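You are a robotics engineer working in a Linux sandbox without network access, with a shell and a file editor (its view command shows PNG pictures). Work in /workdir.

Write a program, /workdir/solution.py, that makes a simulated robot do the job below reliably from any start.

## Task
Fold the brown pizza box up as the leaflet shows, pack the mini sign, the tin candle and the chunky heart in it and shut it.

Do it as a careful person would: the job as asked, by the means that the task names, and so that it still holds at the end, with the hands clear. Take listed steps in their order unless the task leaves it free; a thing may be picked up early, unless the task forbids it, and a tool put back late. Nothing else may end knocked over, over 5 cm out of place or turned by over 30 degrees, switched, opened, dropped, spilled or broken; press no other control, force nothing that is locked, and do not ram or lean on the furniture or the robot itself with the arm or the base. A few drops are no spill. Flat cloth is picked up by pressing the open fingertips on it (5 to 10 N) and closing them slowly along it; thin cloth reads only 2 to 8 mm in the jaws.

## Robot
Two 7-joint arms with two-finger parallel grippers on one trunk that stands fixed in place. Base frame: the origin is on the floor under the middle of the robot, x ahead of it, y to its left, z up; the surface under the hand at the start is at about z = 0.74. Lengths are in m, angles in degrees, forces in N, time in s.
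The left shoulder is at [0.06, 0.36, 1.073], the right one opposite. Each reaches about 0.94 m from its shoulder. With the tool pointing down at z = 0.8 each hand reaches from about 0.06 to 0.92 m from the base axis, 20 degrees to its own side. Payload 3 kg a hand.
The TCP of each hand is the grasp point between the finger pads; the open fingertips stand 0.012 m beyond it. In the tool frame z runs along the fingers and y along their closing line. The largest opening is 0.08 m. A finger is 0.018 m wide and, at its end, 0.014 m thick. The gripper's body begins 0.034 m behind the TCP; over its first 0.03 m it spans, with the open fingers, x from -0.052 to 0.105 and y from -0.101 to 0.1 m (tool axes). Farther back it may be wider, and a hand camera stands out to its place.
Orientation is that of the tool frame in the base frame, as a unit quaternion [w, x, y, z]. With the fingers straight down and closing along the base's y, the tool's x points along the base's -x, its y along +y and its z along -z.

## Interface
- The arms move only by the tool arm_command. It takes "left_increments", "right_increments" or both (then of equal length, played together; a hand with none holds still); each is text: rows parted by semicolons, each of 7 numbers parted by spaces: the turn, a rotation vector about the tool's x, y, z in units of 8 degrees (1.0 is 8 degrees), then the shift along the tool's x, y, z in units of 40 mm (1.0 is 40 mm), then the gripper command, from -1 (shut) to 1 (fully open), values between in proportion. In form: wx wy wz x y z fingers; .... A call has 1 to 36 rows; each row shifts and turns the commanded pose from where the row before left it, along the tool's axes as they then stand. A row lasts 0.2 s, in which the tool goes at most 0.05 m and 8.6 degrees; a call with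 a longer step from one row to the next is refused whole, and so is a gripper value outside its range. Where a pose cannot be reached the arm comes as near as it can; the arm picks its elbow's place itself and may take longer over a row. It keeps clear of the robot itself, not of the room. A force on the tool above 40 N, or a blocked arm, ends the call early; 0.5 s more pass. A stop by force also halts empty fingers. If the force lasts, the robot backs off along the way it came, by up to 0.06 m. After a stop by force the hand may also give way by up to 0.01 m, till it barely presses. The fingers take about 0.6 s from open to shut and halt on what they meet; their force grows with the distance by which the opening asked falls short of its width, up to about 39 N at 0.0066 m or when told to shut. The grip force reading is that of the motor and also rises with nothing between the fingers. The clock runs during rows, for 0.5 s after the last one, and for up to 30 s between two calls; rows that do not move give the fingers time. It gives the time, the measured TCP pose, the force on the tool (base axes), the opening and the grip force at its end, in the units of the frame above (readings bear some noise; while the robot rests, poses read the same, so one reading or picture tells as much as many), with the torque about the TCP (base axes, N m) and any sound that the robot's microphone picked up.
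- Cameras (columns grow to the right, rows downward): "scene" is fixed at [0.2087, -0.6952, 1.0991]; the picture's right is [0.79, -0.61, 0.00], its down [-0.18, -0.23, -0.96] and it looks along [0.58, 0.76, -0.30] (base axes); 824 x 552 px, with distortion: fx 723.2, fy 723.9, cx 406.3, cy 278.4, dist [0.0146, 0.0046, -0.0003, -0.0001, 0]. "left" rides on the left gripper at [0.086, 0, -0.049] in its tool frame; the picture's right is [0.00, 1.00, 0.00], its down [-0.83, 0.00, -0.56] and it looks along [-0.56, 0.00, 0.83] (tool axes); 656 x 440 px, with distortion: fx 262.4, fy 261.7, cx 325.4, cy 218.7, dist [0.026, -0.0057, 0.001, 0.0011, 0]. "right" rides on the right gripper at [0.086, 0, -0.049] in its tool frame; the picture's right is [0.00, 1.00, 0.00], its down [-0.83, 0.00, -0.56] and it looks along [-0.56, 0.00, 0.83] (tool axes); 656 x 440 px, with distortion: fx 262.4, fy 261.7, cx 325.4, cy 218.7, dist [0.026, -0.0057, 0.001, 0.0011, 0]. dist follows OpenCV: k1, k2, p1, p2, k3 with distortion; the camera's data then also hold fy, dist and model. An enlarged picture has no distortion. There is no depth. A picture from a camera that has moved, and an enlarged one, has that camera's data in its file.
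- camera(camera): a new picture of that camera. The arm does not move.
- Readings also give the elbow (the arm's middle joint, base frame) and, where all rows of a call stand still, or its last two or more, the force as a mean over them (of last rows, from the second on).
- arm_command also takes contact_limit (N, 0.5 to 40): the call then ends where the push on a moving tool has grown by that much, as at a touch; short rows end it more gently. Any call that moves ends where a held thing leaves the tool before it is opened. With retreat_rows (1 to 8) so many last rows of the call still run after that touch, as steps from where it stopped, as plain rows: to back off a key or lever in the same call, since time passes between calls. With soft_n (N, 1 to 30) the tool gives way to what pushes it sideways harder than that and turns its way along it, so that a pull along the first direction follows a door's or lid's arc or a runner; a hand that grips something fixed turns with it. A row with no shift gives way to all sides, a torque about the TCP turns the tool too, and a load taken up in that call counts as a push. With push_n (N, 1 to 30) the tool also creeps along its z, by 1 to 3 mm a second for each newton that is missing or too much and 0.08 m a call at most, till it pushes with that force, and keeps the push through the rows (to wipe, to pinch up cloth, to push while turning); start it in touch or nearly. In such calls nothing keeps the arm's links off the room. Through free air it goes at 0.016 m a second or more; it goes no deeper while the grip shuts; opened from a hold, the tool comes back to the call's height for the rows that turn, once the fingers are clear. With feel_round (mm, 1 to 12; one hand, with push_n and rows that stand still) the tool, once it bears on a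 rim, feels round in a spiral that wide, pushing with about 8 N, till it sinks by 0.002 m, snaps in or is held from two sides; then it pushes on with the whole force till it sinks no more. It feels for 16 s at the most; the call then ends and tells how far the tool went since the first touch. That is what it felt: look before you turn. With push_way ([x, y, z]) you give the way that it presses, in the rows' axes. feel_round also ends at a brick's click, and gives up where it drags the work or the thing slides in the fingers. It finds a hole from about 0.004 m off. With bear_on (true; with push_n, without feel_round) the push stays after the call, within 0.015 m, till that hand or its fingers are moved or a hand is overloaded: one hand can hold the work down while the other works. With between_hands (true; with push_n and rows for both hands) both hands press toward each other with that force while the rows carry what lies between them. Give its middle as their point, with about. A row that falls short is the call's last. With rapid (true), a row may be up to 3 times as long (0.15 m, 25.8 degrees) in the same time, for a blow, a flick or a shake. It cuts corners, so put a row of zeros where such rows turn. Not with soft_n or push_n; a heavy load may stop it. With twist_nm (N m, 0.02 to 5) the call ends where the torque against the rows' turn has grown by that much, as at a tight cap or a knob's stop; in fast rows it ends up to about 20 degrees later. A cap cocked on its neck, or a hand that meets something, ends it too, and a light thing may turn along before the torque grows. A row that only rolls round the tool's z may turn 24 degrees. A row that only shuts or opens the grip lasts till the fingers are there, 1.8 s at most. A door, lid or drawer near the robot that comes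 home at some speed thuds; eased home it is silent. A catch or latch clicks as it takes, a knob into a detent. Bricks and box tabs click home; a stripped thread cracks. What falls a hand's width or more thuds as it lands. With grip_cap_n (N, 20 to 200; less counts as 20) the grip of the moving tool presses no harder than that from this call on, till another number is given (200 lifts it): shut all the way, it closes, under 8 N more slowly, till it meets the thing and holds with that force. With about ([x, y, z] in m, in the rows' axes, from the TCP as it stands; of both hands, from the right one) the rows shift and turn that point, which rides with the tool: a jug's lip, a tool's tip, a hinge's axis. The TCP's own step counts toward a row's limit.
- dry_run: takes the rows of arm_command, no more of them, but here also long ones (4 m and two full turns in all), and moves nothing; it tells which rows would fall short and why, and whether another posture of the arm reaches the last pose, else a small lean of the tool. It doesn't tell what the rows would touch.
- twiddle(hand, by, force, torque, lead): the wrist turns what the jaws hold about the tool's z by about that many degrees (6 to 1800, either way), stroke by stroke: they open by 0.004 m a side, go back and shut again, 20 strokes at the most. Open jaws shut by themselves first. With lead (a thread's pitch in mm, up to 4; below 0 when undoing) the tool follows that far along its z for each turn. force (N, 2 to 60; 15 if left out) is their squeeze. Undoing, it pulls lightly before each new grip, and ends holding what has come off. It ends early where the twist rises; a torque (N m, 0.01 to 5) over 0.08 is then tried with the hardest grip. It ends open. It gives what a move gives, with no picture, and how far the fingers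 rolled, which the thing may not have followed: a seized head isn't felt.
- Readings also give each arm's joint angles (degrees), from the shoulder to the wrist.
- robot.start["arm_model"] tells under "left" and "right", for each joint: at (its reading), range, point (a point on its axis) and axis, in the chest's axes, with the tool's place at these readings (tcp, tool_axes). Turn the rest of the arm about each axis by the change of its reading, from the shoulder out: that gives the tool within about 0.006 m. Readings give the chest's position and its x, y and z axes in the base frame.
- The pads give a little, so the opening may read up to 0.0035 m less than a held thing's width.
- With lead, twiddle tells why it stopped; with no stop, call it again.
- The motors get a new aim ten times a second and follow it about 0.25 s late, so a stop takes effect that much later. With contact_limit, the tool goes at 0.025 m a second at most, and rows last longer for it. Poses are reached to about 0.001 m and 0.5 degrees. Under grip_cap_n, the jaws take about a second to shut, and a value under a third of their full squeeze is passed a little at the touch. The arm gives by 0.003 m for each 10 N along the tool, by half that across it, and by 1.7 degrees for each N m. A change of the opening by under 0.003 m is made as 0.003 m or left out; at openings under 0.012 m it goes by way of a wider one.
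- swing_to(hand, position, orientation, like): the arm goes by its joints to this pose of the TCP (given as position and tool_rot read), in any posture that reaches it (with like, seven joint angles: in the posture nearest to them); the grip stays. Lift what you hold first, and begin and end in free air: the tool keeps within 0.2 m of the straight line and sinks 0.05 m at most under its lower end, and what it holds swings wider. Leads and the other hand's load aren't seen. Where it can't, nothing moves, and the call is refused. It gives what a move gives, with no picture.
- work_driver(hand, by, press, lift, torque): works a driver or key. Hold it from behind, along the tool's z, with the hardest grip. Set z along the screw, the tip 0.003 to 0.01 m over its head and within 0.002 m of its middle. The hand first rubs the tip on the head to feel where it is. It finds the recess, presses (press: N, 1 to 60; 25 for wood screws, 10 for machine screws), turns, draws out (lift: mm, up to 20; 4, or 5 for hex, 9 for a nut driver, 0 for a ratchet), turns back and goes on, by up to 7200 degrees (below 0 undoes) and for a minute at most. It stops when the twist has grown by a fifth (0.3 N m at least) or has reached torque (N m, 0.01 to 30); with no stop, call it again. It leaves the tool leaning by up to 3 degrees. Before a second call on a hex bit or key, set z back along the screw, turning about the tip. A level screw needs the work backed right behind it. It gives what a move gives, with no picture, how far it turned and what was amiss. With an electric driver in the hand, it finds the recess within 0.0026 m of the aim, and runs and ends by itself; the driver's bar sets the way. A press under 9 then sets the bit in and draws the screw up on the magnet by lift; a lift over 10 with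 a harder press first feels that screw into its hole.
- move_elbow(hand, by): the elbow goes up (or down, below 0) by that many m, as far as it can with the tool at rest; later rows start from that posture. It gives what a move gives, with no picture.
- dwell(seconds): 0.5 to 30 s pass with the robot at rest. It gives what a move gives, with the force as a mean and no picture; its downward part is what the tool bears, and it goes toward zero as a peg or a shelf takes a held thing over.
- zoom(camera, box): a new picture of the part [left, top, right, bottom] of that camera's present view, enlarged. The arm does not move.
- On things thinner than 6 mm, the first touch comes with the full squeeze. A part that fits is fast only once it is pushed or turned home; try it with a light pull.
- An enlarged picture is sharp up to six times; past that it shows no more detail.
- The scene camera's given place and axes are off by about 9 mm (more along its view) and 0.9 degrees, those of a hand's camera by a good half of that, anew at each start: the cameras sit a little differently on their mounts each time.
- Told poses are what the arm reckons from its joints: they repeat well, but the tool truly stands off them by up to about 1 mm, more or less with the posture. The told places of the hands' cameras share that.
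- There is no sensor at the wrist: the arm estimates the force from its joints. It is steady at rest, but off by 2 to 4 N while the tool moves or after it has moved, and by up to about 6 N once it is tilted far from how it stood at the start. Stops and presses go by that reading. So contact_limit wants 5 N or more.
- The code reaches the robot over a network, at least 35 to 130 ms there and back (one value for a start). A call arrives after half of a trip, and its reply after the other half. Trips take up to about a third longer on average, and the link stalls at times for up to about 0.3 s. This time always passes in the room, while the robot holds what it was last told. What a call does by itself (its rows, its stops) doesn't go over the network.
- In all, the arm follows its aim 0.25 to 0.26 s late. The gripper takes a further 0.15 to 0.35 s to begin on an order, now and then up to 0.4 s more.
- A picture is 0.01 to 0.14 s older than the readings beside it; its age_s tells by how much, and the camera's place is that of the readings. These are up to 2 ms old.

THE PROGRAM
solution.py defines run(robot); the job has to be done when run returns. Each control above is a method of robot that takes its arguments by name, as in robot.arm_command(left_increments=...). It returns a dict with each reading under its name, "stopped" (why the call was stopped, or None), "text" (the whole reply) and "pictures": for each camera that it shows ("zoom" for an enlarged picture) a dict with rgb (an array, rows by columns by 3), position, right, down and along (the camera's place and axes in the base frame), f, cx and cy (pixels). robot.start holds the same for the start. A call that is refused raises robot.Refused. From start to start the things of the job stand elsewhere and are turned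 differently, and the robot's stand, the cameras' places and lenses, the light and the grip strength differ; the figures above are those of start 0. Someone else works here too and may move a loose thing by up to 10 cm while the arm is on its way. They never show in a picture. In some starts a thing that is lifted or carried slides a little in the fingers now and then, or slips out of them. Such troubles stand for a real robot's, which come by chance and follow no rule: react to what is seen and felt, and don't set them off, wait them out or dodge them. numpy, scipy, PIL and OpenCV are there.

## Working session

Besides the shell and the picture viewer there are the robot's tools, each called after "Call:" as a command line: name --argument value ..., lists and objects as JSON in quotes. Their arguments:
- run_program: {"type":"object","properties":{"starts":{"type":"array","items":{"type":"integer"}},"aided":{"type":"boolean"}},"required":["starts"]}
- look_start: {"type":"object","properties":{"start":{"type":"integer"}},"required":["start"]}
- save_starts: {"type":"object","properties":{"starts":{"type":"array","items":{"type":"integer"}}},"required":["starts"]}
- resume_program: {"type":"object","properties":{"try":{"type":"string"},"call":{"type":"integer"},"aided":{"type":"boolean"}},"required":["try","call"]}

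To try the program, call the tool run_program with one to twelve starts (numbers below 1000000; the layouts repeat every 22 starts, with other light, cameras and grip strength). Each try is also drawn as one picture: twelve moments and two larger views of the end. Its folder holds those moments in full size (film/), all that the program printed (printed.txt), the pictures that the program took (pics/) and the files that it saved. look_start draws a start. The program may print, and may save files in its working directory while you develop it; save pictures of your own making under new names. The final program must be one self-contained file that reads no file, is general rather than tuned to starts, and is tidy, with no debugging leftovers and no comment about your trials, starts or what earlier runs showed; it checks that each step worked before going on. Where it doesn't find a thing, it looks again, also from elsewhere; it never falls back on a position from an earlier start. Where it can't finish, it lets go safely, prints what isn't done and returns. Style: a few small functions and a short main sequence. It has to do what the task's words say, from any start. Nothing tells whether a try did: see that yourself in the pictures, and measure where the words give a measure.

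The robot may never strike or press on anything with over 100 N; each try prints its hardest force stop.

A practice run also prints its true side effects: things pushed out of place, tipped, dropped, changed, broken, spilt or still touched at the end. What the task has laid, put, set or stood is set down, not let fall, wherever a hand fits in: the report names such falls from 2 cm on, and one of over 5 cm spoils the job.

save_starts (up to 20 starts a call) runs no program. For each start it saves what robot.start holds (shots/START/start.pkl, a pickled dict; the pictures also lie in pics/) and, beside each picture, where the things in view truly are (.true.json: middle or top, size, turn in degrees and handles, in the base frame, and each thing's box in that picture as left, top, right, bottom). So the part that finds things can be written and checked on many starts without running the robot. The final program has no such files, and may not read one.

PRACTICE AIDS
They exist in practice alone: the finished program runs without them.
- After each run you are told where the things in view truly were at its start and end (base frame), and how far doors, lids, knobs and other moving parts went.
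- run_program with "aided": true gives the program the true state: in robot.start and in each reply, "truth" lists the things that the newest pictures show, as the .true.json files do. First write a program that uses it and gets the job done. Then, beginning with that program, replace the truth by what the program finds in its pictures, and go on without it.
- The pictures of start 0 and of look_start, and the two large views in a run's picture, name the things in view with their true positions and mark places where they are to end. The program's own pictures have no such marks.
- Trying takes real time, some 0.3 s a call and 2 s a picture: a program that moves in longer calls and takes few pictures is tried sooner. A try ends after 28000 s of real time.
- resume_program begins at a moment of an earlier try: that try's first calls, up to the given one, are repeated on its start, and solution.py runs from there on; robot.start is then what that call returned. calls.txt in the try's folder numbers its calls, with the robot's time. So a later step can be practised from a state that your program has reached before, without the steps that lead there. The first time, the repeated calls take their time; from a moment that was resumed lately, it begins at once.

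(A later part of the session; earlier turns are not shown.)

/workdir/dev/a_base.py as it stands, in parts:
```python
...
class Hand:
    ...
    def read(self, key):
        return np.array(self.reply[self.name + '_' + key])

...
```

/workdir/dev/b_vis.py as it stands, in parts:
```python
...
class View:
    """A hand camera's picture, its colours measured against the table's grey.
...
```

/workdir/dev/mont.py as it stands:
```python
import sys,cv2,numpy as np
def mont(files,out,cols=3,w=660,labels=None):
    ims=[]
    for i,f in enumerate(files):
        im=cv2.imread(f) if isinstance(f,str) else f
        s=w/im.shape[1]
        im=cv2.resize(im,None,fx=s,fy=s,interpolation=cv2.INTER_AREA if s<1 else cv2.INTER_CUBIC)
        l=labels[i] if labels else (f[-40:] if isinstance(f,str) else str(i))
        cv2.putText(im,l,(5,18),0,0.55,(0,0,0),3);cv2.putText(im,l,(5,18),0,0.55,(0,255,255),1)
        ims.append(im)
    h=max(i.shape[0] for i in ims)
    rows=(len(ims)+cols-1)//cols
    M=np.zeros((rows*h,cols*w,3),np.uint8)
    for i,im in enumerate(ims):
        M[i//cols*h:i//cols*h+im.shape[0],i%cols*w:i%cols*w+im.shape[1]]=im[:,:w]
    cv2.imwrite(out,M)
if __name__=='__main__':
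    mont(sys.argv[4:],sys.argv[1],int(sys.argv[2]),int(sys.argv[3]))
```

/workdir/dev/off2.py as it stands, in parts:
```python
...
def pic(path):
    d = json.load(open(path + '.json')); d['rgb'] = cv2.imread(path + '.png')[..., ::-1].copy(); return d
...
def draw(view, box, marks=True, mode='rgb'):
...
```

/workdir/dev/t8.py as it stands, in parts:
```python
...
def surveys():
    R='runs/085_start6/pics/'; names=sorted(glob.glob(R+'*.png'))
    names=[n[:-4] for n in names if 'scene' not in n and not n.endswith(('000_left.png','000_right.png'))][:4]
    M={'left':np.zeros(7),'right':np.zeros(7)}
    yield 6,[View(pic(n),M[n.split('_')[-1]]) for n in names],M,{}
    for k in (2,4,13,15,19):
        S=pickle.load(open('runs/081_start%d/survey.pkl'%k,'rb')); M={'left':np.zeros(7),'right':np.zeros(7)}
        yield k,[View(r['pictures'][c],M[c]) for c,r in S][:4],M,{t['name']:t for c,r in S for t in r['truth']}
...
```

```bash
cd /workdir; cat dev/d_steps.py
```

```text
# ------------------------------------------------------------------ folding

TRAY = {'far side': 89, 'near side': 89, 'far front ear': 90, 'near front ear': 90, 'front wall': 89.3, 'wall top': 90, 'inner wall': 89.3}


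def hold(hand, box, x, y, heading, lean=0, width=80, z=3):
    """Press the fingertips on the card and keep pressing, so that the box stays put."""
    hand.enter(box.tool(x, y, z + 3 + 9 * sin(lean), heading, lean * vec(cos(heading), sin(heading)), width))
    hand.touch()
    out = (hand.p - hand.shoulder) * (1, 1, 0)
    hand.go((hand.p - 2.4 * out / norm(out), None, None), STILL, STILL, STILL, push=vec(0, 0, -28), bear_on=True)


class Pad:
    """A hand that works a panel with the pad of its outer finger. The crease's frame has x pointing outward."""

    def __init__(self, hand, crease, v, heading, slant):
        self.hand, self.crease, self.v, self.slant = hand, crease, v, slant
        self.A = attitude(heading, slant * cos(heading), slant * sin(heading))
        hand.way_out = crease.R @ vec(25, 0, 0)

    def tip(self, width):
        return vec(9 * np.sign(self.slant), np.sign(self.A[0, 1]) * width / 2, 12)

    def stance(self, angle, under):
        """The lean and the opening that keep the rest of the hand clear at this angle of the panel."""
        return np.interp(angle, (40, 135), (20 if under else 3, 22)), np.interp(angle, (45, 100), (80, 45))

    def pose(self, u, z, angle=0, under=False):
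        lean, width = self.stance(angle, under)
        R = self.crease.R @ turn(0, lean, 0) @ self.A
        return self.crease.at(u, self.v, z) - R @ self.tip(width), R, width

    def where(self):
        return self.crease.local(self.hand.point(*self.tip(self.hand.width)))


class Flank(Pad):
    """The same with the flank of the shut fingers."""

    def __init__(self, hand, crease, v):
        super().__init__(hand, crease, v, 0, 0)

    def tip(self, width):
        return vec(-9, 0, 12)

    def stance(self, angle, under):
        return np.interp(angle, (8, 55), (0, 20)), 0


def bite(pad, length, force, down=0):
    """Set the fingertip on the table beside the panel's edge and push against the edge. Gives the table's level."""
    pad.hand.go(pad.pose(length + 4, 5))
    pad.hand.touch()
    level = pad.where()[2]
    if not down:
        pad.hand.shift(vec(0, 0, 0.5))
    pad.hand.go(*[STILL] * 7, push=pad.crease.R @ vec(-force, 0, -down))
    return level


def lift_edge(pad, length):
    """Raise a flat panel's edge by friction, so that it stays a little up and a fingertip gets under it."""
    hand, R = pad.hand, pad.crease.R
    hand.enter(pad.pose(length + 4, 5))
    for force in (15, 17, 19, 21):
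        level = bite(pad, length, force)
        (u, _, z), start = pad.where(), hand.p
        first, last = np.degrees(np.arcsin(np.clip([(z - level) / length, 21 / length], 0, 1)))
        arc = [length * vec(cos(a) - cos(first), 0, sin(a) - sin(first)) for a in np.linspace(first, last, 9)[1:]]
        hand.go(*[(start + R @ d, None, None) for d in arc], push=R @ vec(-force, 0, 0))
        slipped = u + arc[-1][0] - pad.where()[0]
        hand.leave(R @ vec(22 + max(slipped, 0), 0, 0))
        if slipped < 4:
            return
        hand.go(pad.pose(length + 4, 12))
    raise Stopped("the fingertip kept slipping off the panel's edge")


def bend(pad, length, now, top, overhangs=False):
    """Carry a panel from the angle `now` round to `top`, and ease it back to where it comes to rest."""
    hand, under, offset = pad.hand, overhangs or now > 14, 0

    def at(angle):
        lean = pad.stance(angle, under)[0]
        lap = np.interp(angle, (35, 70), (12 if under else 4, 8))
        r, lower = (length, lap) if angle < 90 - lean else (length - lap, 0)
        u = r * cos(angle) + 1.5 * sin(angle) - lower * sin(lean) - np.interp(angle, (35, 90), (3, 0) if under else (0, -5))
        z = r * sin(angle) + 1.5 - 1.5 * cos(angle) - lower * cos(lean)
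        p, R, w = pad.pose(u, z if overhangs or not under else max(z, 3), angle, under)
        return p + offset, R, w

    if under:
        hand.enter(pad.pose(length + 8, -12 if overhangs else 5, 0, under))
        hand.go(at(0 if overhangs else 10), step=8)
    else:
        lift_edge(pad, length)
        bite(pad, length, 15)
        offset = hand.p - at(4)[0]
    hand.go(*[at(a) for a in np.r_[np.arange(8, 50, 5), np.linspace(53, top, 14)]], STILL)
    hand.go(*[at(a) for a in np.linspace(top, 0.55 * top - 6, 7)])


def fold_far_side(left, right, box):
    hold(right, box, -30, -30, 235, 20)
    bend(Pad(left, box.sub(86.6, 0, 0), 70, 90, 15), 48, box.angles.get('far side', 0), 160)


def fold_near_side(left, right, box):
    hold(left, box, 20, 55, 90)
    bend(Pad(right, box.sub(-86.6, 0, 180), 80, 90, 20), 48, 0, 160, overhangs=True)


def sweep_ear(hand, box, ear, heading, lean, top):
    """Swing an ear inward with the shut fingers, which just touch its outer face all the way."""
    s, e = np.sign(PANELS[ear][3][0][0]), PANELS[ear][2][1]
    corners = grid((9, -9), (14, -14), (0, -25)).reshape(-1, 3) @ attitude(heading, *lean).T
    way = []
    for angle in (-45, *np.linspace(-10, top, 17)):
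        angles = {PANELS[ear][0]: max(84, box.angles[PANELS[ear][0]]), ear: angle}
        spot, outward = carried(ear, angles, 111 * s, 132.2 * e), -folded(ear, angles)[0][:, 2]
        tip, level = vec(*spot[:2], 25), outward * (1, 1, 0)
        way.append(box.tool(*(tip - level * ((tip + corners - spot) @ outward).min() / (level @ outward)), heading, lean, 0))
    hand.enter(way[0], height=90, aside=0)
    hand.go(*way[1:], STILL, *way[-2:7:-2])
    hand.shift(vec(0, 0, 65))


def fold_front_ears(left, right, box):
    hold(right, box, 0, -175, 270)
    for ear in ('far front ear', 'near front ear'):
        sweep_ear(left, box, ear, 90, (0, 15), 150)


def strip_point(wall, kink, r=191.5):
    """A point of the inner wall's outer face, with the front wall raised by `wall` and its top bent by `kink`."""
    inner = min(14, kink / 2)
    return carried('inner wall', {'front wall': wall, 'wall top': kink - inner, 'inner wall': inner}, 0, r)


def crease_front(left, right, box):
    """Bend the front strip at its top. Each round leaves its end higher, so that the next has a safer hold."""
    hold(right, box, 0, -62, 270)
    pad = Pad(left, box.sub(0, 91.5, 90), 0, 90, 0)
    left.enter(pad.pose(104, 5))
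    for rest, *stages in (((0, 0), (4, 8), (6, 17), (2, 8)), ((0, 2), (4, 10), (7, 22), (8, 32), (3, 18)),
                          ((1, 6), (4, 14), (8, 26), (13, 38), (19, 50), (25, 58), (14, 38))):
        bite(pad, 100, 13, 4)
        origin = left.p - box.R @ strip_point(*rest)
        left.go(*[(origin + box.R @ strip_point(*stage), None, None) for stage in stages], step=4)
        left.leave(left.way_out)


def roll_front(left, right, box):
    """Roll the front strip over the ears with one finger, the other behind the front wall, and press its tabs home."""
    def finger(y, z, width):
        return box.tool(0, y, z, 180, (0, 18), width, (0, -width / 2 - 14, 10))

    def curl(wall, kink, width):
        point = strip_point(wall, kink) - 13 * vec(0, sin(18), cos(18)) if wall + kink < 72 else strip_point(wall, kink, 178.5)
        return finger(*point[1:], width)

    def astride(y, z, width=28, lean=18):
        return box.tool(0, y, z, 180, (0, lean), width, (0, max(width, 9) / 2, 12))

    hold(right, box, 0, -62, 270)
    left.enter(finger(198, 13, 0), height=110, aside=0)
    left.go(*[curl(*stage) for stage in ((6, 26, 0), (18, 45, 0), (30, 58, 14), (45, 65, 27), (62, 70, 40), (76, 78, 40))], step=4)
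    left.go(*[astride(y, 42.5, width, lean) for y, width, lean in ((110, 40, 18), (105, 36, 20), (100, 32, 22), (95.5, 28, 25))], step=3)
    right.leave(vec(0, 0, 75))
    free_ears(right, box)
    left.go(*[astride(*place) for place in ((95.5, 40), (94, 35), (93, 28), (93, 16))], step=3, swing=3)
    left.go(astride(93, 16, lean=0), swing=3)
    for width in (20, 13, 0):
        left.go(astride(93, 16, width, 0), STILL, STILL, STILL)
    left.jaws(30)
    left.shift(vec(0, 0, 60))
    hold(left, box, 0, 85.5, 90, z=52)


def free_ears(right, box):
    """Push the side walls upright, which lets the front ears spring back against the front wall."""
    def beside(x, z):
        return box.tool(x + 14 * np.sign(x), -50, z, 270, (0, -12), 0)

    for s in (-1, 1):
        right.go(beside(112 * s, 75), beside(112 * s, 39))
        right.go(beside(86.5 * s, 39), STILL, STILL, beside(95 * s, 39), step=4)
        right.go(beside(112 * s, 39), beside(112 * s, 75))
    right.shift(vec(0, -150, 45))


def fold_back_ears(left, right, box):
    hold(left, box, 0, 85.5, 90, z=52)
    for ear in ('far back ear', 'near back ear'):
        sweep_ear(right, box, ear, 270, (-10, -20), 176)


# The wings are bent no further than needed: it is their spring against the side walls that holds the lid shut.
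def fold_far_wing(left, right, box):
    hold(left, box, -20, -203, 141, 22, 60)
    bend(Pad(right, box.sub(82, 0, 0), -271, 270, 18), 40.3, box.angles.get('far wing', 0), 104)


def fold_near_wing(left, right, box):
    hold(left, box, 18, -167, 88, 22, 65)
    bend(Pad(right, box.sub(-82, 0, 180), 270, 90, 10), 40.3, 0, 104, overhangs=True)


def fold_flap(left, right, box):
    hold(left, box, 0, -178, 98, 19)
    bend(Flank(right, box.sub(0, -312.5, -90), 25), 39.2, box.angles.get('flap', 0), 170)


def pinch_front(left, box):
    left.enter(box.tool(0, 88, 25, 180, width=36), 90, 0)
    left.jaws(0)
    if not 6 < left.width < 14:
        raise Stopped('the front wall is not between the fingers')


def lid_point(wall, lid, r=312.5):
    return carried('lid', {'back wall': wall, 'lid': lid}, 0, -r)


def behind_lid(box, wall, lid, x, lap):
    """The flank of the shut fingers against the lid's outer face, `lap` short of its end."""
    p = lid_point(wall, lid, 313) - lap * vec(0, -sin(20), cos(20)) if wall + lid < 70 else lid_point(wall, lid, 313 - lap)
    return box.tool(x, *p[1:], 270, (0, -20), 0, (-9, 0, 12))


def lift_lid(left, right, box):
    """Lift the lid by its flap, which bends the back wall enough for a finger to get under the lid."""
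    def at(angle, width=None):
        lean = angle * 0.47
        p = lid_point(angle, 0, 312.5 + min(4, angle / 2)) + 1.5 * vec(0, sin(angle), cos(angle)) + 11 * vec(0, sin(lean), cos(lean))
        return box.tool(0, *p[1:], 180, (0, lean), width)

    now = box.angles.get('back wall', 0)
    pinch_front(left, box)
    left.press(10, bear_on=True)
    right.enter(at(now, 30), 90, 0)
    right.jaws(0)
    if right.width < 1:
        raise Stopped('the flap is not between the fingers')
    right.go(*[at(a) for a in np.r_[np.arange(now + 4, 68, 4), 68, np.arange(62, 16, -4)]])
    right.jaws(30)


def raise_back(left, right, box):
    """Push the lid over, so that the back wall stays raised."""
    def at(total):
        wall = min(total - 5, 85)
        return behind_lid(box, wall, total - wall, 0, np.interp(total, (20, 150), (26, 50)))

    left.enter(box.tool(0, 88.5, 59, 90, (0, 30), 0, (-9, 0, 12)), 90)
    left.touch()
    left.press(24, bear_on=True)
    now = box.angles['back wall'] + box.angles['lid']
    p, R, w = at(now)
    right.way_out = box.R @ vec(0, -40, 0)
    right.enter((p + right.way_out, R, w), 130)
    right.go(*[at(a) for a in np.r_[np.arange(now, 138, 3), 138, np.arange(132, 44, -6)]])


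def slide_tray(left, right, box, goal):
    pinch_front(left, box)
    p, R = goal.at(*box.local(left.p)), goal.R @ box.R.T @ left.R
    left.shift(vec(0, 0, 1))
    left.go((p + vec(0, 0, 1), R, None), (p, R, None), STILL, step=8, swing=2)
    left.jaws(36)


# ------------------------------------------------------------------ shutting

def at_wing(box, hand, wall, lid, wing, out):
    """The hand's shut fingers at the outer face of the wing on its side, `out` away from it."""
    s = -hand.side
    name, heading, lean = ('far wing', 375, (36, -4)) if s > 0 else ('near wing', 165, (-36, -4))
    corner = min(grid((9, -9), (14, -14), [12]).reshape(-1, 3), key=lambda c: s * (attitude(heading, *lean) @ c)[0])
    spot = carried(name, {'back wall': wall, 'lid': lid, name: wing}, 109 * s, -274.7)
    return box.tool(*(spot + vec(s * out, 0, 0)), heading, lean, 0, corner)


def tuck_wings(left, right, box):
    """Squeeze both wings in and carry the lid forward by them until they are inside the side walls."""
    wall, lid = box.angles['back wall'], box.angles['lid']
    for hand in (left, right):
        p, R, w = at_wing(box, hand, wall, lid, 40, 40)
        hand.way_out = box.R @ vec(-40 * hand.side, 0, 0)
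        hand.go((vec(*hand.p[:2], TOP + 280), None, None), (p + vec(0, 0, 100), R, w), (p, R, w))
    stages = [(wall, lid, 40, out) for out in (25, 12, 4)] + [(wall, lid, a, -3 * (a - 40) / 55) for a in np.linspace(40, 95, 8)]
    for total in np.linspace(wall + lid, 159, 25)[1:]:
        raised = np.interp(total, (wall + lid, 140), (wall, 88))
        stages.append((raised, total - raised, 95, -3))
    stages += [(88, 71, 95, out) for out in (3, 10, 30)]
    play({hand: [at_wing(box, hand, *stage) for stage in stages] for hand in (left, right)})


def press_lid(left, right, box):
    """Bring the lid down, with the flap pushed in behind the front wall."""
    def on_lid(total):
        return behind_lid(box, 88, total - 88, 20, 50)

    def at_flap(y, z):
        return box.tool(-30, y, z, 90, (0, 32), 0, (-9, 0, 12))

    right.go(on_lid(135), on_lid(150))
    right.go(on_lid(164), STILL, step=5)
    left.go(at_flap(130, 150), at_flap(120, 67))
    left.go(at_flap(76, 67), STILL, step=6)
    right.go(on_lid(171), STILL, step=4)
    left.go(at_flap(100, 70), at_flap(130, 130), step=10)
    right.go(on_lid(176), on_lid(182), STILL, step=4)
    right.shift(vec(0, 0, 10), step=3)
```

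```bash
cd /workdir; cat dev/e_main.py; cat dev/z_dbg.py; cat dev/off2.py; cat dev/t8.py
```

```text
# ------------------------------------------------------------------ the job

def drag(left, right, box, goal):
    """Slide the open blank with a fingertip of each hand pressed on it."""
    spots = {left: (0, -15, (4, 5)), right: (0, -260, (-15, -12))}
    for hand, (x, y, lean) in spots.items():
        hand.enter(box.tool(x, y, 9, 180, lean, 0))
        hand.touch()
    count = int(max(norm(box.at(x, y) - goal.at(x, y)) for x, y, _ in spots.values()) / 5) + 2
    frames = [box.toward(goal, share) for share in np.linspace(0, 1, count + 1)]
    play({hand: [(hand.p + frame.at(x, y) - box.at(x, y), hand.R, 0) for frame in frames] for hand, (x, y, _) in spots.items()}, push_n=6)


def attempt(job, move, *args):
    """Make a move with both hands, and take them off the work however it went."""
    with suppress(Stopped):
        if job.stances is OVER_BLANK:
            play({hand: hand.path([(hand.p + vec(0, 110 * hand.side, 0), None, None)]) for hand in job.hands})
        move(job.left, job.right, job.box, *args)
    job.let_go()


def align(job, slack):
    """Bring the box to within `slack` of its station."""
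    for _ in range(8):
        if job.stances is OVER_BLANK:
            make_room(job)
        if all((abs(job.box.at(0, y) - job.station.at(0, y))[:2] < (slack, 3 * slack)).all() for y in (0, -270)):
            return
        attempt(job, slide_tray if job.box.angles.get('front wall', 0) > 80 else drag, job.station)
        job.box = Box(*job.station.o[:2], job.station.yaw, job.box.angles)
        job.look()
    raise Unfinished('the box could not be moved into place')


def fold(job, move, expected, least, slack=25):
    """Make a move until the first of the expected creases are seen bent by at least the angles `least`."""
    for _ in range(4):
        align(job, slack)
        attempt(job, move)
        job.look(expected)
        if all(job.box.angles[crease] >= angle for crease, angle in zip(expected, least)):
            return
    raise Unfinished('the %s would not stay folded' % next(iter(expected)))


def fold_tray(job):
    table = job.table
    job.station = Frame(table.near + 93, np.clip(110, table.right + 385, table.left - 220), 0)
    fold(job, fold_far_side, {'far side': 76, 'far front ear': -10, 'far back ear': -10}, [60], slack=6)
    fold(job, fold_near_side, {'near side': 76, 'near front ear': -10, 'near back ear': -10}, [55])
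    fold(job, fold_front_ears, {'far front ear': 78, 'near front ear': 78, 'far side': 84, 'near side': 84}, [45, 45])
    fold(job, crease_front, {'wall top': 25, 'front wall': 8, 'inner wall': 5}, [12])
    fold(job, roll_front, {'front wall': 89, 'wall top': 90, 'inner wall': 89, 'far side': 89, 'near side': 89}, [80, 70, 60])
    job.box = job.box.bent(TRAY)
    fold(job, fold_back_ears, {'far back ear': 90, 'near back ear': 90}, [45, 45])


def fold_lid(job):
    fold(job, fold_far_wing, {'far wing': 50}, [35])
    fold(job, fold_near_wing, {'near wing': 50}, [30], slack=15)
    fold(job, fold_flap, {'flap': 88}, [70])
    fold(job, lift_lid, {'back wall': 15, 'lid': 0}, [9])
    job.stances = OVER_TRAY
    fold(job, raise_back, {'back wall': 41, 'lid': 22, 'far wing': 42, 'near wing': 42}, [30])


def pack_items(job):
    job.station, job.stances = Frame(job.table.near + 80, 40, -60), OVER_STATION
    align(job, 12)
    for item in job.items:
        pack(job, item)


def shut_lid(job):
    attempt(job, tuck_wings)
    job.look({'lid': 65, 'back wall': 85})
    attempt(job, press_lid)
    job.look({'lid': 90, 'back wall': 90})


def run(robot):
    job = Job(robot)
    steps = [('find the things', Job.survey), ('fold the tray', fold_tray), ('fold the lid and the back wall', fold_lid),
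             ('pack the items', pack_items), ('shut the lid', shut_lid)]
    try:
        while steps:
            steps[0][1](job)
            steps.pop(0)
    except (Unfinished, Stopped, robot.Refused) as trouble:
        print('Not done: %s (%s).' % (', '.join(name for name, _ in steps), trouble))
    job.let_go()


# ---- development only
import pickle, time
np.set_printoptions(precision=1, suppress=True, linewidth=200)
NAMES = {'left side': 'far side', 'right side': 'near side', 'left front ear': 'far front ear', 'right front ear': 'near front ear', 'left back ear': 'far back ear',
         'right back ear': 'near back ear', 'left lid wing': 'far wing', 'right lid wing': 'near wing', 'lid flap': 'flap'}
D = {'n': 0, 'T': {}, 'job': None, 't': 0}
def short(n): return 'FW' if n == 'front wall' else ''.join(w[0] for w in n.split()) if ' ' in n else n
def true_pose(T):
    A, B = [], []
    for n, a in (('', (0, 0)), (' right side', (-86.6, 0)), (' left side', (86.6, 0)), (' front wall', (0, 91.5)), (' back wall', (0, -91.5))):
        t = T.get('brown pizza box' + n)
        if t: A.append(a); B.append(t.get('pivot', t['centre'])[:2])
    if len(A) < 2: return None
    A, B = np.array(A), np.array(B) * 1000; a, b = A - A.mean(0), B - B.mean(0)
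    yaw = np.degrees(np.arctan2((a[:, 0] * b[:, 1] - a[:, 1] * b[:, 0]).sum(), (a * b).sum()))
    return vec(*(B.mean(0) - turn(0, 0, yaw)[:2, :2] @ A.mean(0)), yaw)
def log(*a): print('%d/%ds' % (D['n'], D['t']), *a)
class Spy:
    def __init__(self, robot): self.r, self.start, self.Refused = robot, robot.start, robot.Refused
    def __getattr__(self, k):
        def call(**kw):
            D['n'] += 1
            r = getattr(self.r, k)(**kw)
            D['t'] = r.get('time', D['t'])
            D['T'].update({t['name']: t for t in r.get('truth') or []} if k == 'camera' else {})
            for l in r['text'].split('\n'):
                if 'heard' in l: log('  ', l)
            return r
        return call
def _stopped(self, *a): Exception.__init__(self, *a); log('  STOP', str(a[0])[:150], [h.pose()[0] - h.p for h in D['job'].hands] if 'short' in str(a[0]) else '')
Stopped.__init__ = _stopped
def report(job, tag, expected=()):
    T, b = D['T'], job.box
    A = {NAMES.get(n[16:], n[16:]): t['now'] for n, t in T.items() if 'now' in t}
    tp = true_pose(T)
    log(tag, vec(*b.o[:2], b.yaw), '' if tp is None else 'err %s' % (vec(*b.o[:2], b.yaw) - tp), ' '.join('%s=%.0f(%s)' % (short(c), b.angles[c], '%.0f' % A[c] if c in A else '') for c in expected))
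def save(job, tag):
    state = {k: (vars(v) if isinstance(v, (Frame, Table)) else v) for k, v in vars(job).items() if k in ('box', 'table', 'leaflet', 'station', 'stances')}
    state.update(mounts=[h.mount for h in job.hands], items=[i.frame and vars(i.frame) for i in job.items], packed=len(job.packed))
    pickle.dump(state, open('state_%d.pkl' % D['n'], 'wb'))
def restore(robot, s):
    job = Job(Spy(robot))
    def make(cls, d):
        if d is None: return None
        o = cls.__new__(cls); o.__dict__.update(d); return o
    job.box, job.table, job.station, job.leaflet = make(Box, s['box']), make(Table, s['table']), make(Frame, s['station']), s['leaflet']
    job.stances = [x for x in (OVER_BLANK, OVER_TRAY, OVER_STATION) if x == s['stances']][0] if s['stances'] in (OVER_BLANK, OVER_TRAY, OVER_STATION) else OVER_STATION
    for h, m in zip(job.hands, s['mounts']): h.mount[:] = m
    for i, f in zip(job.items, s['items']): i.frame = make(Frame, f)
    job.packed = job.items[:s['packed']]
    return job
def wrap(owner, name, after):
    f = owner[name] if isinstance(owner, dict) else getattr(owner, name)
    def g(*a, **k):
        r = f(*a, **k); after(r, *a, **k); return r
    g.__name__ = name
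    owner.__setitem__(name, g) if isinstance(owner, dict) else setattr(owner, name, g)
def item_err(item):
    t = D['T'].get(item.name)
    return '%s %s' % (vec(*item.frame.o[:2], item.frame.yaw), '' if not t else 'err %s' % vec(*(item.frame.o[:2] - vec(*t['centre'][:2]) * 1000), (item.frame.yaw - t['yaw'] + item.period / 2) % item.period - item.period / 2))
def _survey(r, job):
    report(job, 'survey'); log(' table', vec(job.table.near, job.table.right, job.table.left), 'leaflet', job.leaflet[0, :2], job.leaflet[-23, :2], [h.mount for h in job.hands])
    log(' ', *[item_err(i) for i in job.items]); save(job, '')
wrap(Job, '__init__', lambda r, job, robot: D.update(job=job))
wrap(Job, 'survey', _survey)
_views = Job.views
def _fresh(self, *a):
    D['T'] = {}; return _views(self, *a)
Job.views = _fresh
wrap(Job, 'look', lambda r, job, expected=(): (report(job, ' look', expected), save(job, '')))
wrap(Job, 'search', lambda r, job, item: log('  searched', item.name, item_err(item)))
wrap(Item, 'sight', lambda r, item, view: log('  sight', item.name, r, item_err(item)))
wrap(globals(), 'fit_box', lambda r, *a, **k: r or log('  fit failed'))
wrap(globals(), 'choose_grip', lambda g, job, item: log('  grip', item.name, g.hand.name, 'h %.0f' % g.hand.angles(g.pose(item.frame)[1])[0], g.pitch, g.roll, 'room %.0f' % g.clearance(item.frame, obstacles_to(job, item))))
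wrap(globals(), 'pick', lambda g, job, item: log('  held %.1f' % g.hand.width))
wrap(globals(), 'lower', lambda r, job, g, f, level: log('  lowered %.1f' % r, vec(*f.o[:2], f.yaw), 'w %.1f' % g.hand.width))
_attempt = attempt
def attempt(job, move, *a):
    log(move.__name__); _attempt(job, move, *a)
_run = run
def run(robot): _run(Spy(robot))
SEEN = {}
def peek(tag, hand=None, cams=('scene',)):
    job = D['job']
    T = {t['name']: t for c in cams for t in job.robot.camera(camera=c).get('truth') or []}
    A = {short(NAMES.get(n[16:], n[16:])): t['now'] for n, t in T.items() if 'now' in t}
    tp = true_pose(T)
    log('  ', tag, '|', ' '.join('%s=%.0f' % (k, a) for k, a in A.items() if abs(a - SEEN.get(k, 0)) > 0.9), '|', tp,
        '' if hand is None else '| tip %s F %s w %.1f' % (job.box.local(hand.point()), hand.read('wrist_force') @ job.box.R, hand.width))
    SEEN.update({k: v for k, v in A.items() if abs(v - SEEN.get(k, 0)) > 0.9})
def trace(name='left', cams=('scene',)):
    go = Hand.go
    def g(self, *a, **k):
        r = go(self, *a, **k)
        if self.name in name: peek(self.name[0] + ' ' + ' '.join(k), self, cams)
        return r
    Hand.go = g
_view_init = View.__init__
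def _vi(self, picture, mount):
    _view_init(self, picture, mount); self.raw = {**picture, 'rgb': cv2.imencode('.png', picture['rgb'])[1]}
View.__init__ = _vi
_measure = Job.measure
def _m(self, views, box, creases):
    if not hasattr(views[0], 'saved'):
        views[0].saved = True
        pickle.dump(dict(views=[(v.raw, v.mount.copy()) for v in views], box=vars(box), creases=dict(creases), table=vars(self.table), truth=D['T']), open('look_%d.pkl' % D['n'], 'wb'))
    return _measure(self, views, box, creases)
Job.measure = _m
import sys, json, glob, pickle, time
for f in ('a_base', 'b_vis', 'c_job', 'd_steps', 'e_main', 'z_dbg'): exec(open(f'/workdir/dev/{f}.py').read())
sys.path.insert(0, '/workdir/dev')
from mont import mont
def make(cls, d):
    o = cls.__new__(cls); o.__dict__.update(d); return o
def pic(path):
    d = json.load(open(path + '.json')); d['rgb'] = cv2.imread(path + '.png')[..., ::-1].copy(); return d
def load_look(path):
    L = pickle.load(open(path, 'rb'))
    views = [View({**r, 'rgb': cv2.imdecode(r['rgb'], 1)}, m) for r, m in L['views']]
    return views, make(Box, L['box']), L['creases'], make(Table, L['table']), L['truth']
def true_angles(T): return {NAMES.get(n[16:], n[16:]): t['now'] for n, t in T.items() if 'now' in t}
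def draw(view, box, marks=True, mode='rgb'):
    im = np.clip(view.rgb[..., ::-1] * 130, 0, 255).astype(np.uint8).copy() if mode == 'rgb' else np.repeat(np.clip(getattr(view, mode) * 255, 0, 255).astype(np.uint8)[..., None], 3, 2)
    if box is not None:
        for face in box.faces():
            cv2.polylines(im, [np.round(view.pixel(box.panel(*face)) * 16).astype(np.int32)], True, (0, 255, 0), 1, cv2.LINE_AA, 4)
        if marks:
            for _, name, points, seen, across in edge_marks(view, box, 6):
                for p in seen: cv2.circle(im, tuple(np.round(p).astype(int)), 1, (0, 0, 255), -1)
    return im
exec(open('/workdir/dev/off2.py').read())
def surveys():
    R='runs/085_start6/pics/'; names=sorted(glob.glob(R+'*.png'))
    names=[n[:-4] for n in names if 'scene' not in n and not n.endswith(('000_left.png','000_right.png'))][:4]
    M={'left':np.zeros(7),'right':np.zeros(7)}
    yield 6,[View(pic(n),M[n.split('_')[-1]]) for n in names],M,{}
    for k in (2,4,13,15,19):
        S=pickle.load(open('runs/081_start%d/survey.pkl'%k,'rb')); M={'left':np.zeros(7),'right':np.zeros(7)}
        yield k,[View(r['pictures'][c],M[c]) for c,r in S][:4],M,{t['name']:t for c,r in S for t in r['truth']}
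if __name__=='__main__':
  ims=[]
  for k,views,M,T in surveys():
    box=fit_box(views,find_box(views,{}),mounts=list(M.values())); table=Table(views,box)
    where = table.holds(grid(XS, YS), 10) & (abs(XS - table.near - 400) < 130)[:, None] & ~covered(box.outlines(), 4)
    P=common(views, 'coloured', XS, YS, 5)
    foot, score = match(P * where, XS, YS, [vec(*rect(0, 24, -210, 210))], range(-30, 31, 2), 28, (50, 0))
    print(k,[v.eye.round() for v in views][::3],vec(*box.o[:2],box.yaw)-(true_pose(T) if T else 0),foot.o,foot.yaw,score)
    im=np.dstack([P*255,P*where*255,P*where*255]).astype(np.uint8)
    cv2.polylines(im,[cells(np.array([foot.at(*c) for c in rect(0,24,-210,210)]))[:,::-1].round().astype(np.int32)],True,(0,0,255))
    ims.append(im[::-1,::-1].copy())
  mont(ims,'/tmp/a.png',3,440)
```

```bash
cd /workdir; ls runs | tail -30; python3 - <<'E'
exec(open('/workdir/dev/t8.py').read().split("if __name__")[0])
ims=[]
for k,views,M,T in surveys():
    if k in (6,2):
        ims+= [draw(v,None) for v in views]
mont(ims,'/tmp/a.png',4,440)
E
```

```text
073_start6
074_start6
075_start6
076_start6
077_start6
078_start6
079_start6
080_start6
081_start13
081_start15
081_start19
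081_start2
081_start4
082_start6
083_start6
084_start6
085_start6
086_start6
087_start6
088_start6
089_start6
090_start6
091_start6
092_start6
093_start6
094_start6
095_start6
096_start6
097_start6
098_start6
```

View /tmp/a.png

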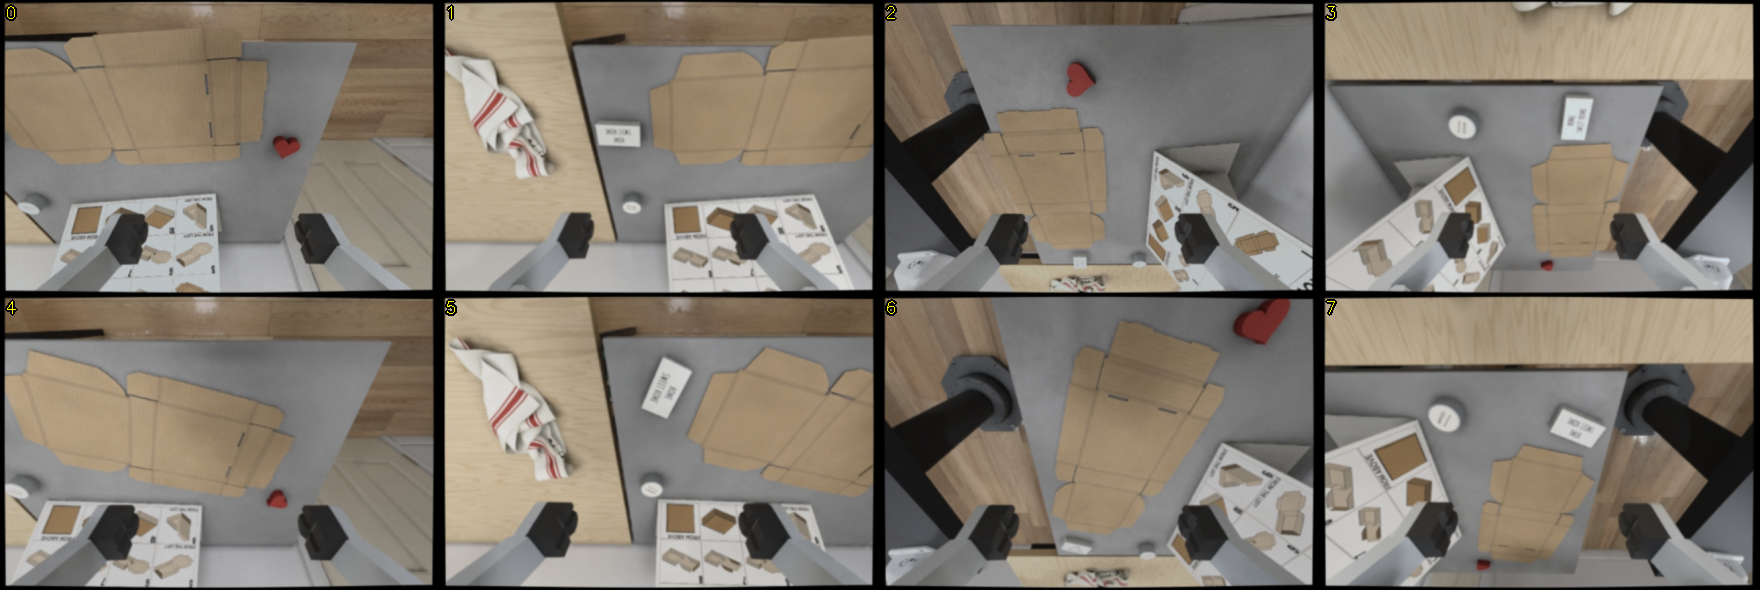

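```bash
cd /workdir; python3 - <<'E'
exec(open('/workdir/dev/off2.py').read())
import os
ims=[]
for s in ('left','right'):
    st=[]
    for k in range(0,22):
        f=glob.glob('dev/shots/%d/pics/*%s.png'%(k,s)) or glob.glob('shots/%d/pics/*%s.png'%(k,s))
        if not f: continue
        d=pic(f[0][:-4]); v=View(d,np.zeros(7)); st.append(cv2.resize(np.clip(v.rgb[...,::-1]*130,0,255),(656,440)))
        print(k,d['rgb'].shape,round(d['f']),round(d['cx']),round(d['cy']),end=' | ')
    ims.append(np.mean(st,0).astype(np.uint8))
for im in ims:
    for u in np.arange(0,1,0.1):
        cv2.line(im,(int(u*656),0),(int(u*656),440),(0,255,0),1); cv2.line(im,(0,int(u*440)),(656,int(u*440)),(0,255,0),1)
cv2.imwrite('/tmp/a.png',np.hstack(ims))
E
```

```text
0 (440, 656, 3) 262 325 219 | 1 (440, 656, 3) 262 325 219 | 2 (440, 656, 3) 262 325 219 | 3 (440, 656, 3) 262 325 219 | 4 (440, 656, 3) 262 325 219 | 5 (440, 656, 3) 262 325 219 | 6 (440, 656, 3) 262 325 219 | 7 (440, 656, 3) 262 325 219 | 8 (440, 656, 3) 262 325 219 | 9 (440, 656, 3) 262 325 219 | 10 (440, 656, 3) 262 325 219 | 11 (440, 656, 3) 262 325 219 | 12 (440, 656, 3) 262 325 219 | 13 (440, 656, 3) 262 325 219 | 14 (440, 656, 3) 262 325 219 | 15 (440, 656, 3) 262 325 219 | 16 (440, 656, 3) 262 325 219 | 17 (440, 656, 3) 262 325 219 | 18 (440, 656, 3) 262 325 219 | 19 (440, 656, 3) 262 325 219 | 20 (440, 656, 3) 262 325 219 | 21 (440, 656, 3) 262 325 219 | 0 (440, 656, 3) 262 325 219 | 1 (440, 656, 3) 262 325 219 | 2 (440, 656, 3) 262 325 219 | 3 (440, 656, 3) 262 325 219 | 4 (440, 656, 3) 262 325 219 | 5 (440, 656, 3) 262 325 219 | 6 (440, 656, 3) 262 325 219 | 7 (440, 656, 3) 262 325 219 | 8 (440, 656, 3) 262 325 219 | 9 (440, 656, 3) 262 325 219 | 10 (440, 656, 3) 262 325 219 | 11 (440, 656, 3) 262 325 219 | 12 (440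, 656, 3) 262 325 219 | 13 (440, 656, 3) 262 325 219 | 14 (440, 656, 3) 262 325 219 | 15 (440, 656, 3) 262 325 219 | 16 (440, 656, 3) 262 325 219 | 17 (440, 656, 3) 262 325 219 | 18 (440, 656, 3) 262 325 219 | 19 (440, 656, 3) 262 325 219 | 20 (440, 656, 3) 262 325 219 | 21 (440, 656, 3) 262 325 219 | 
```

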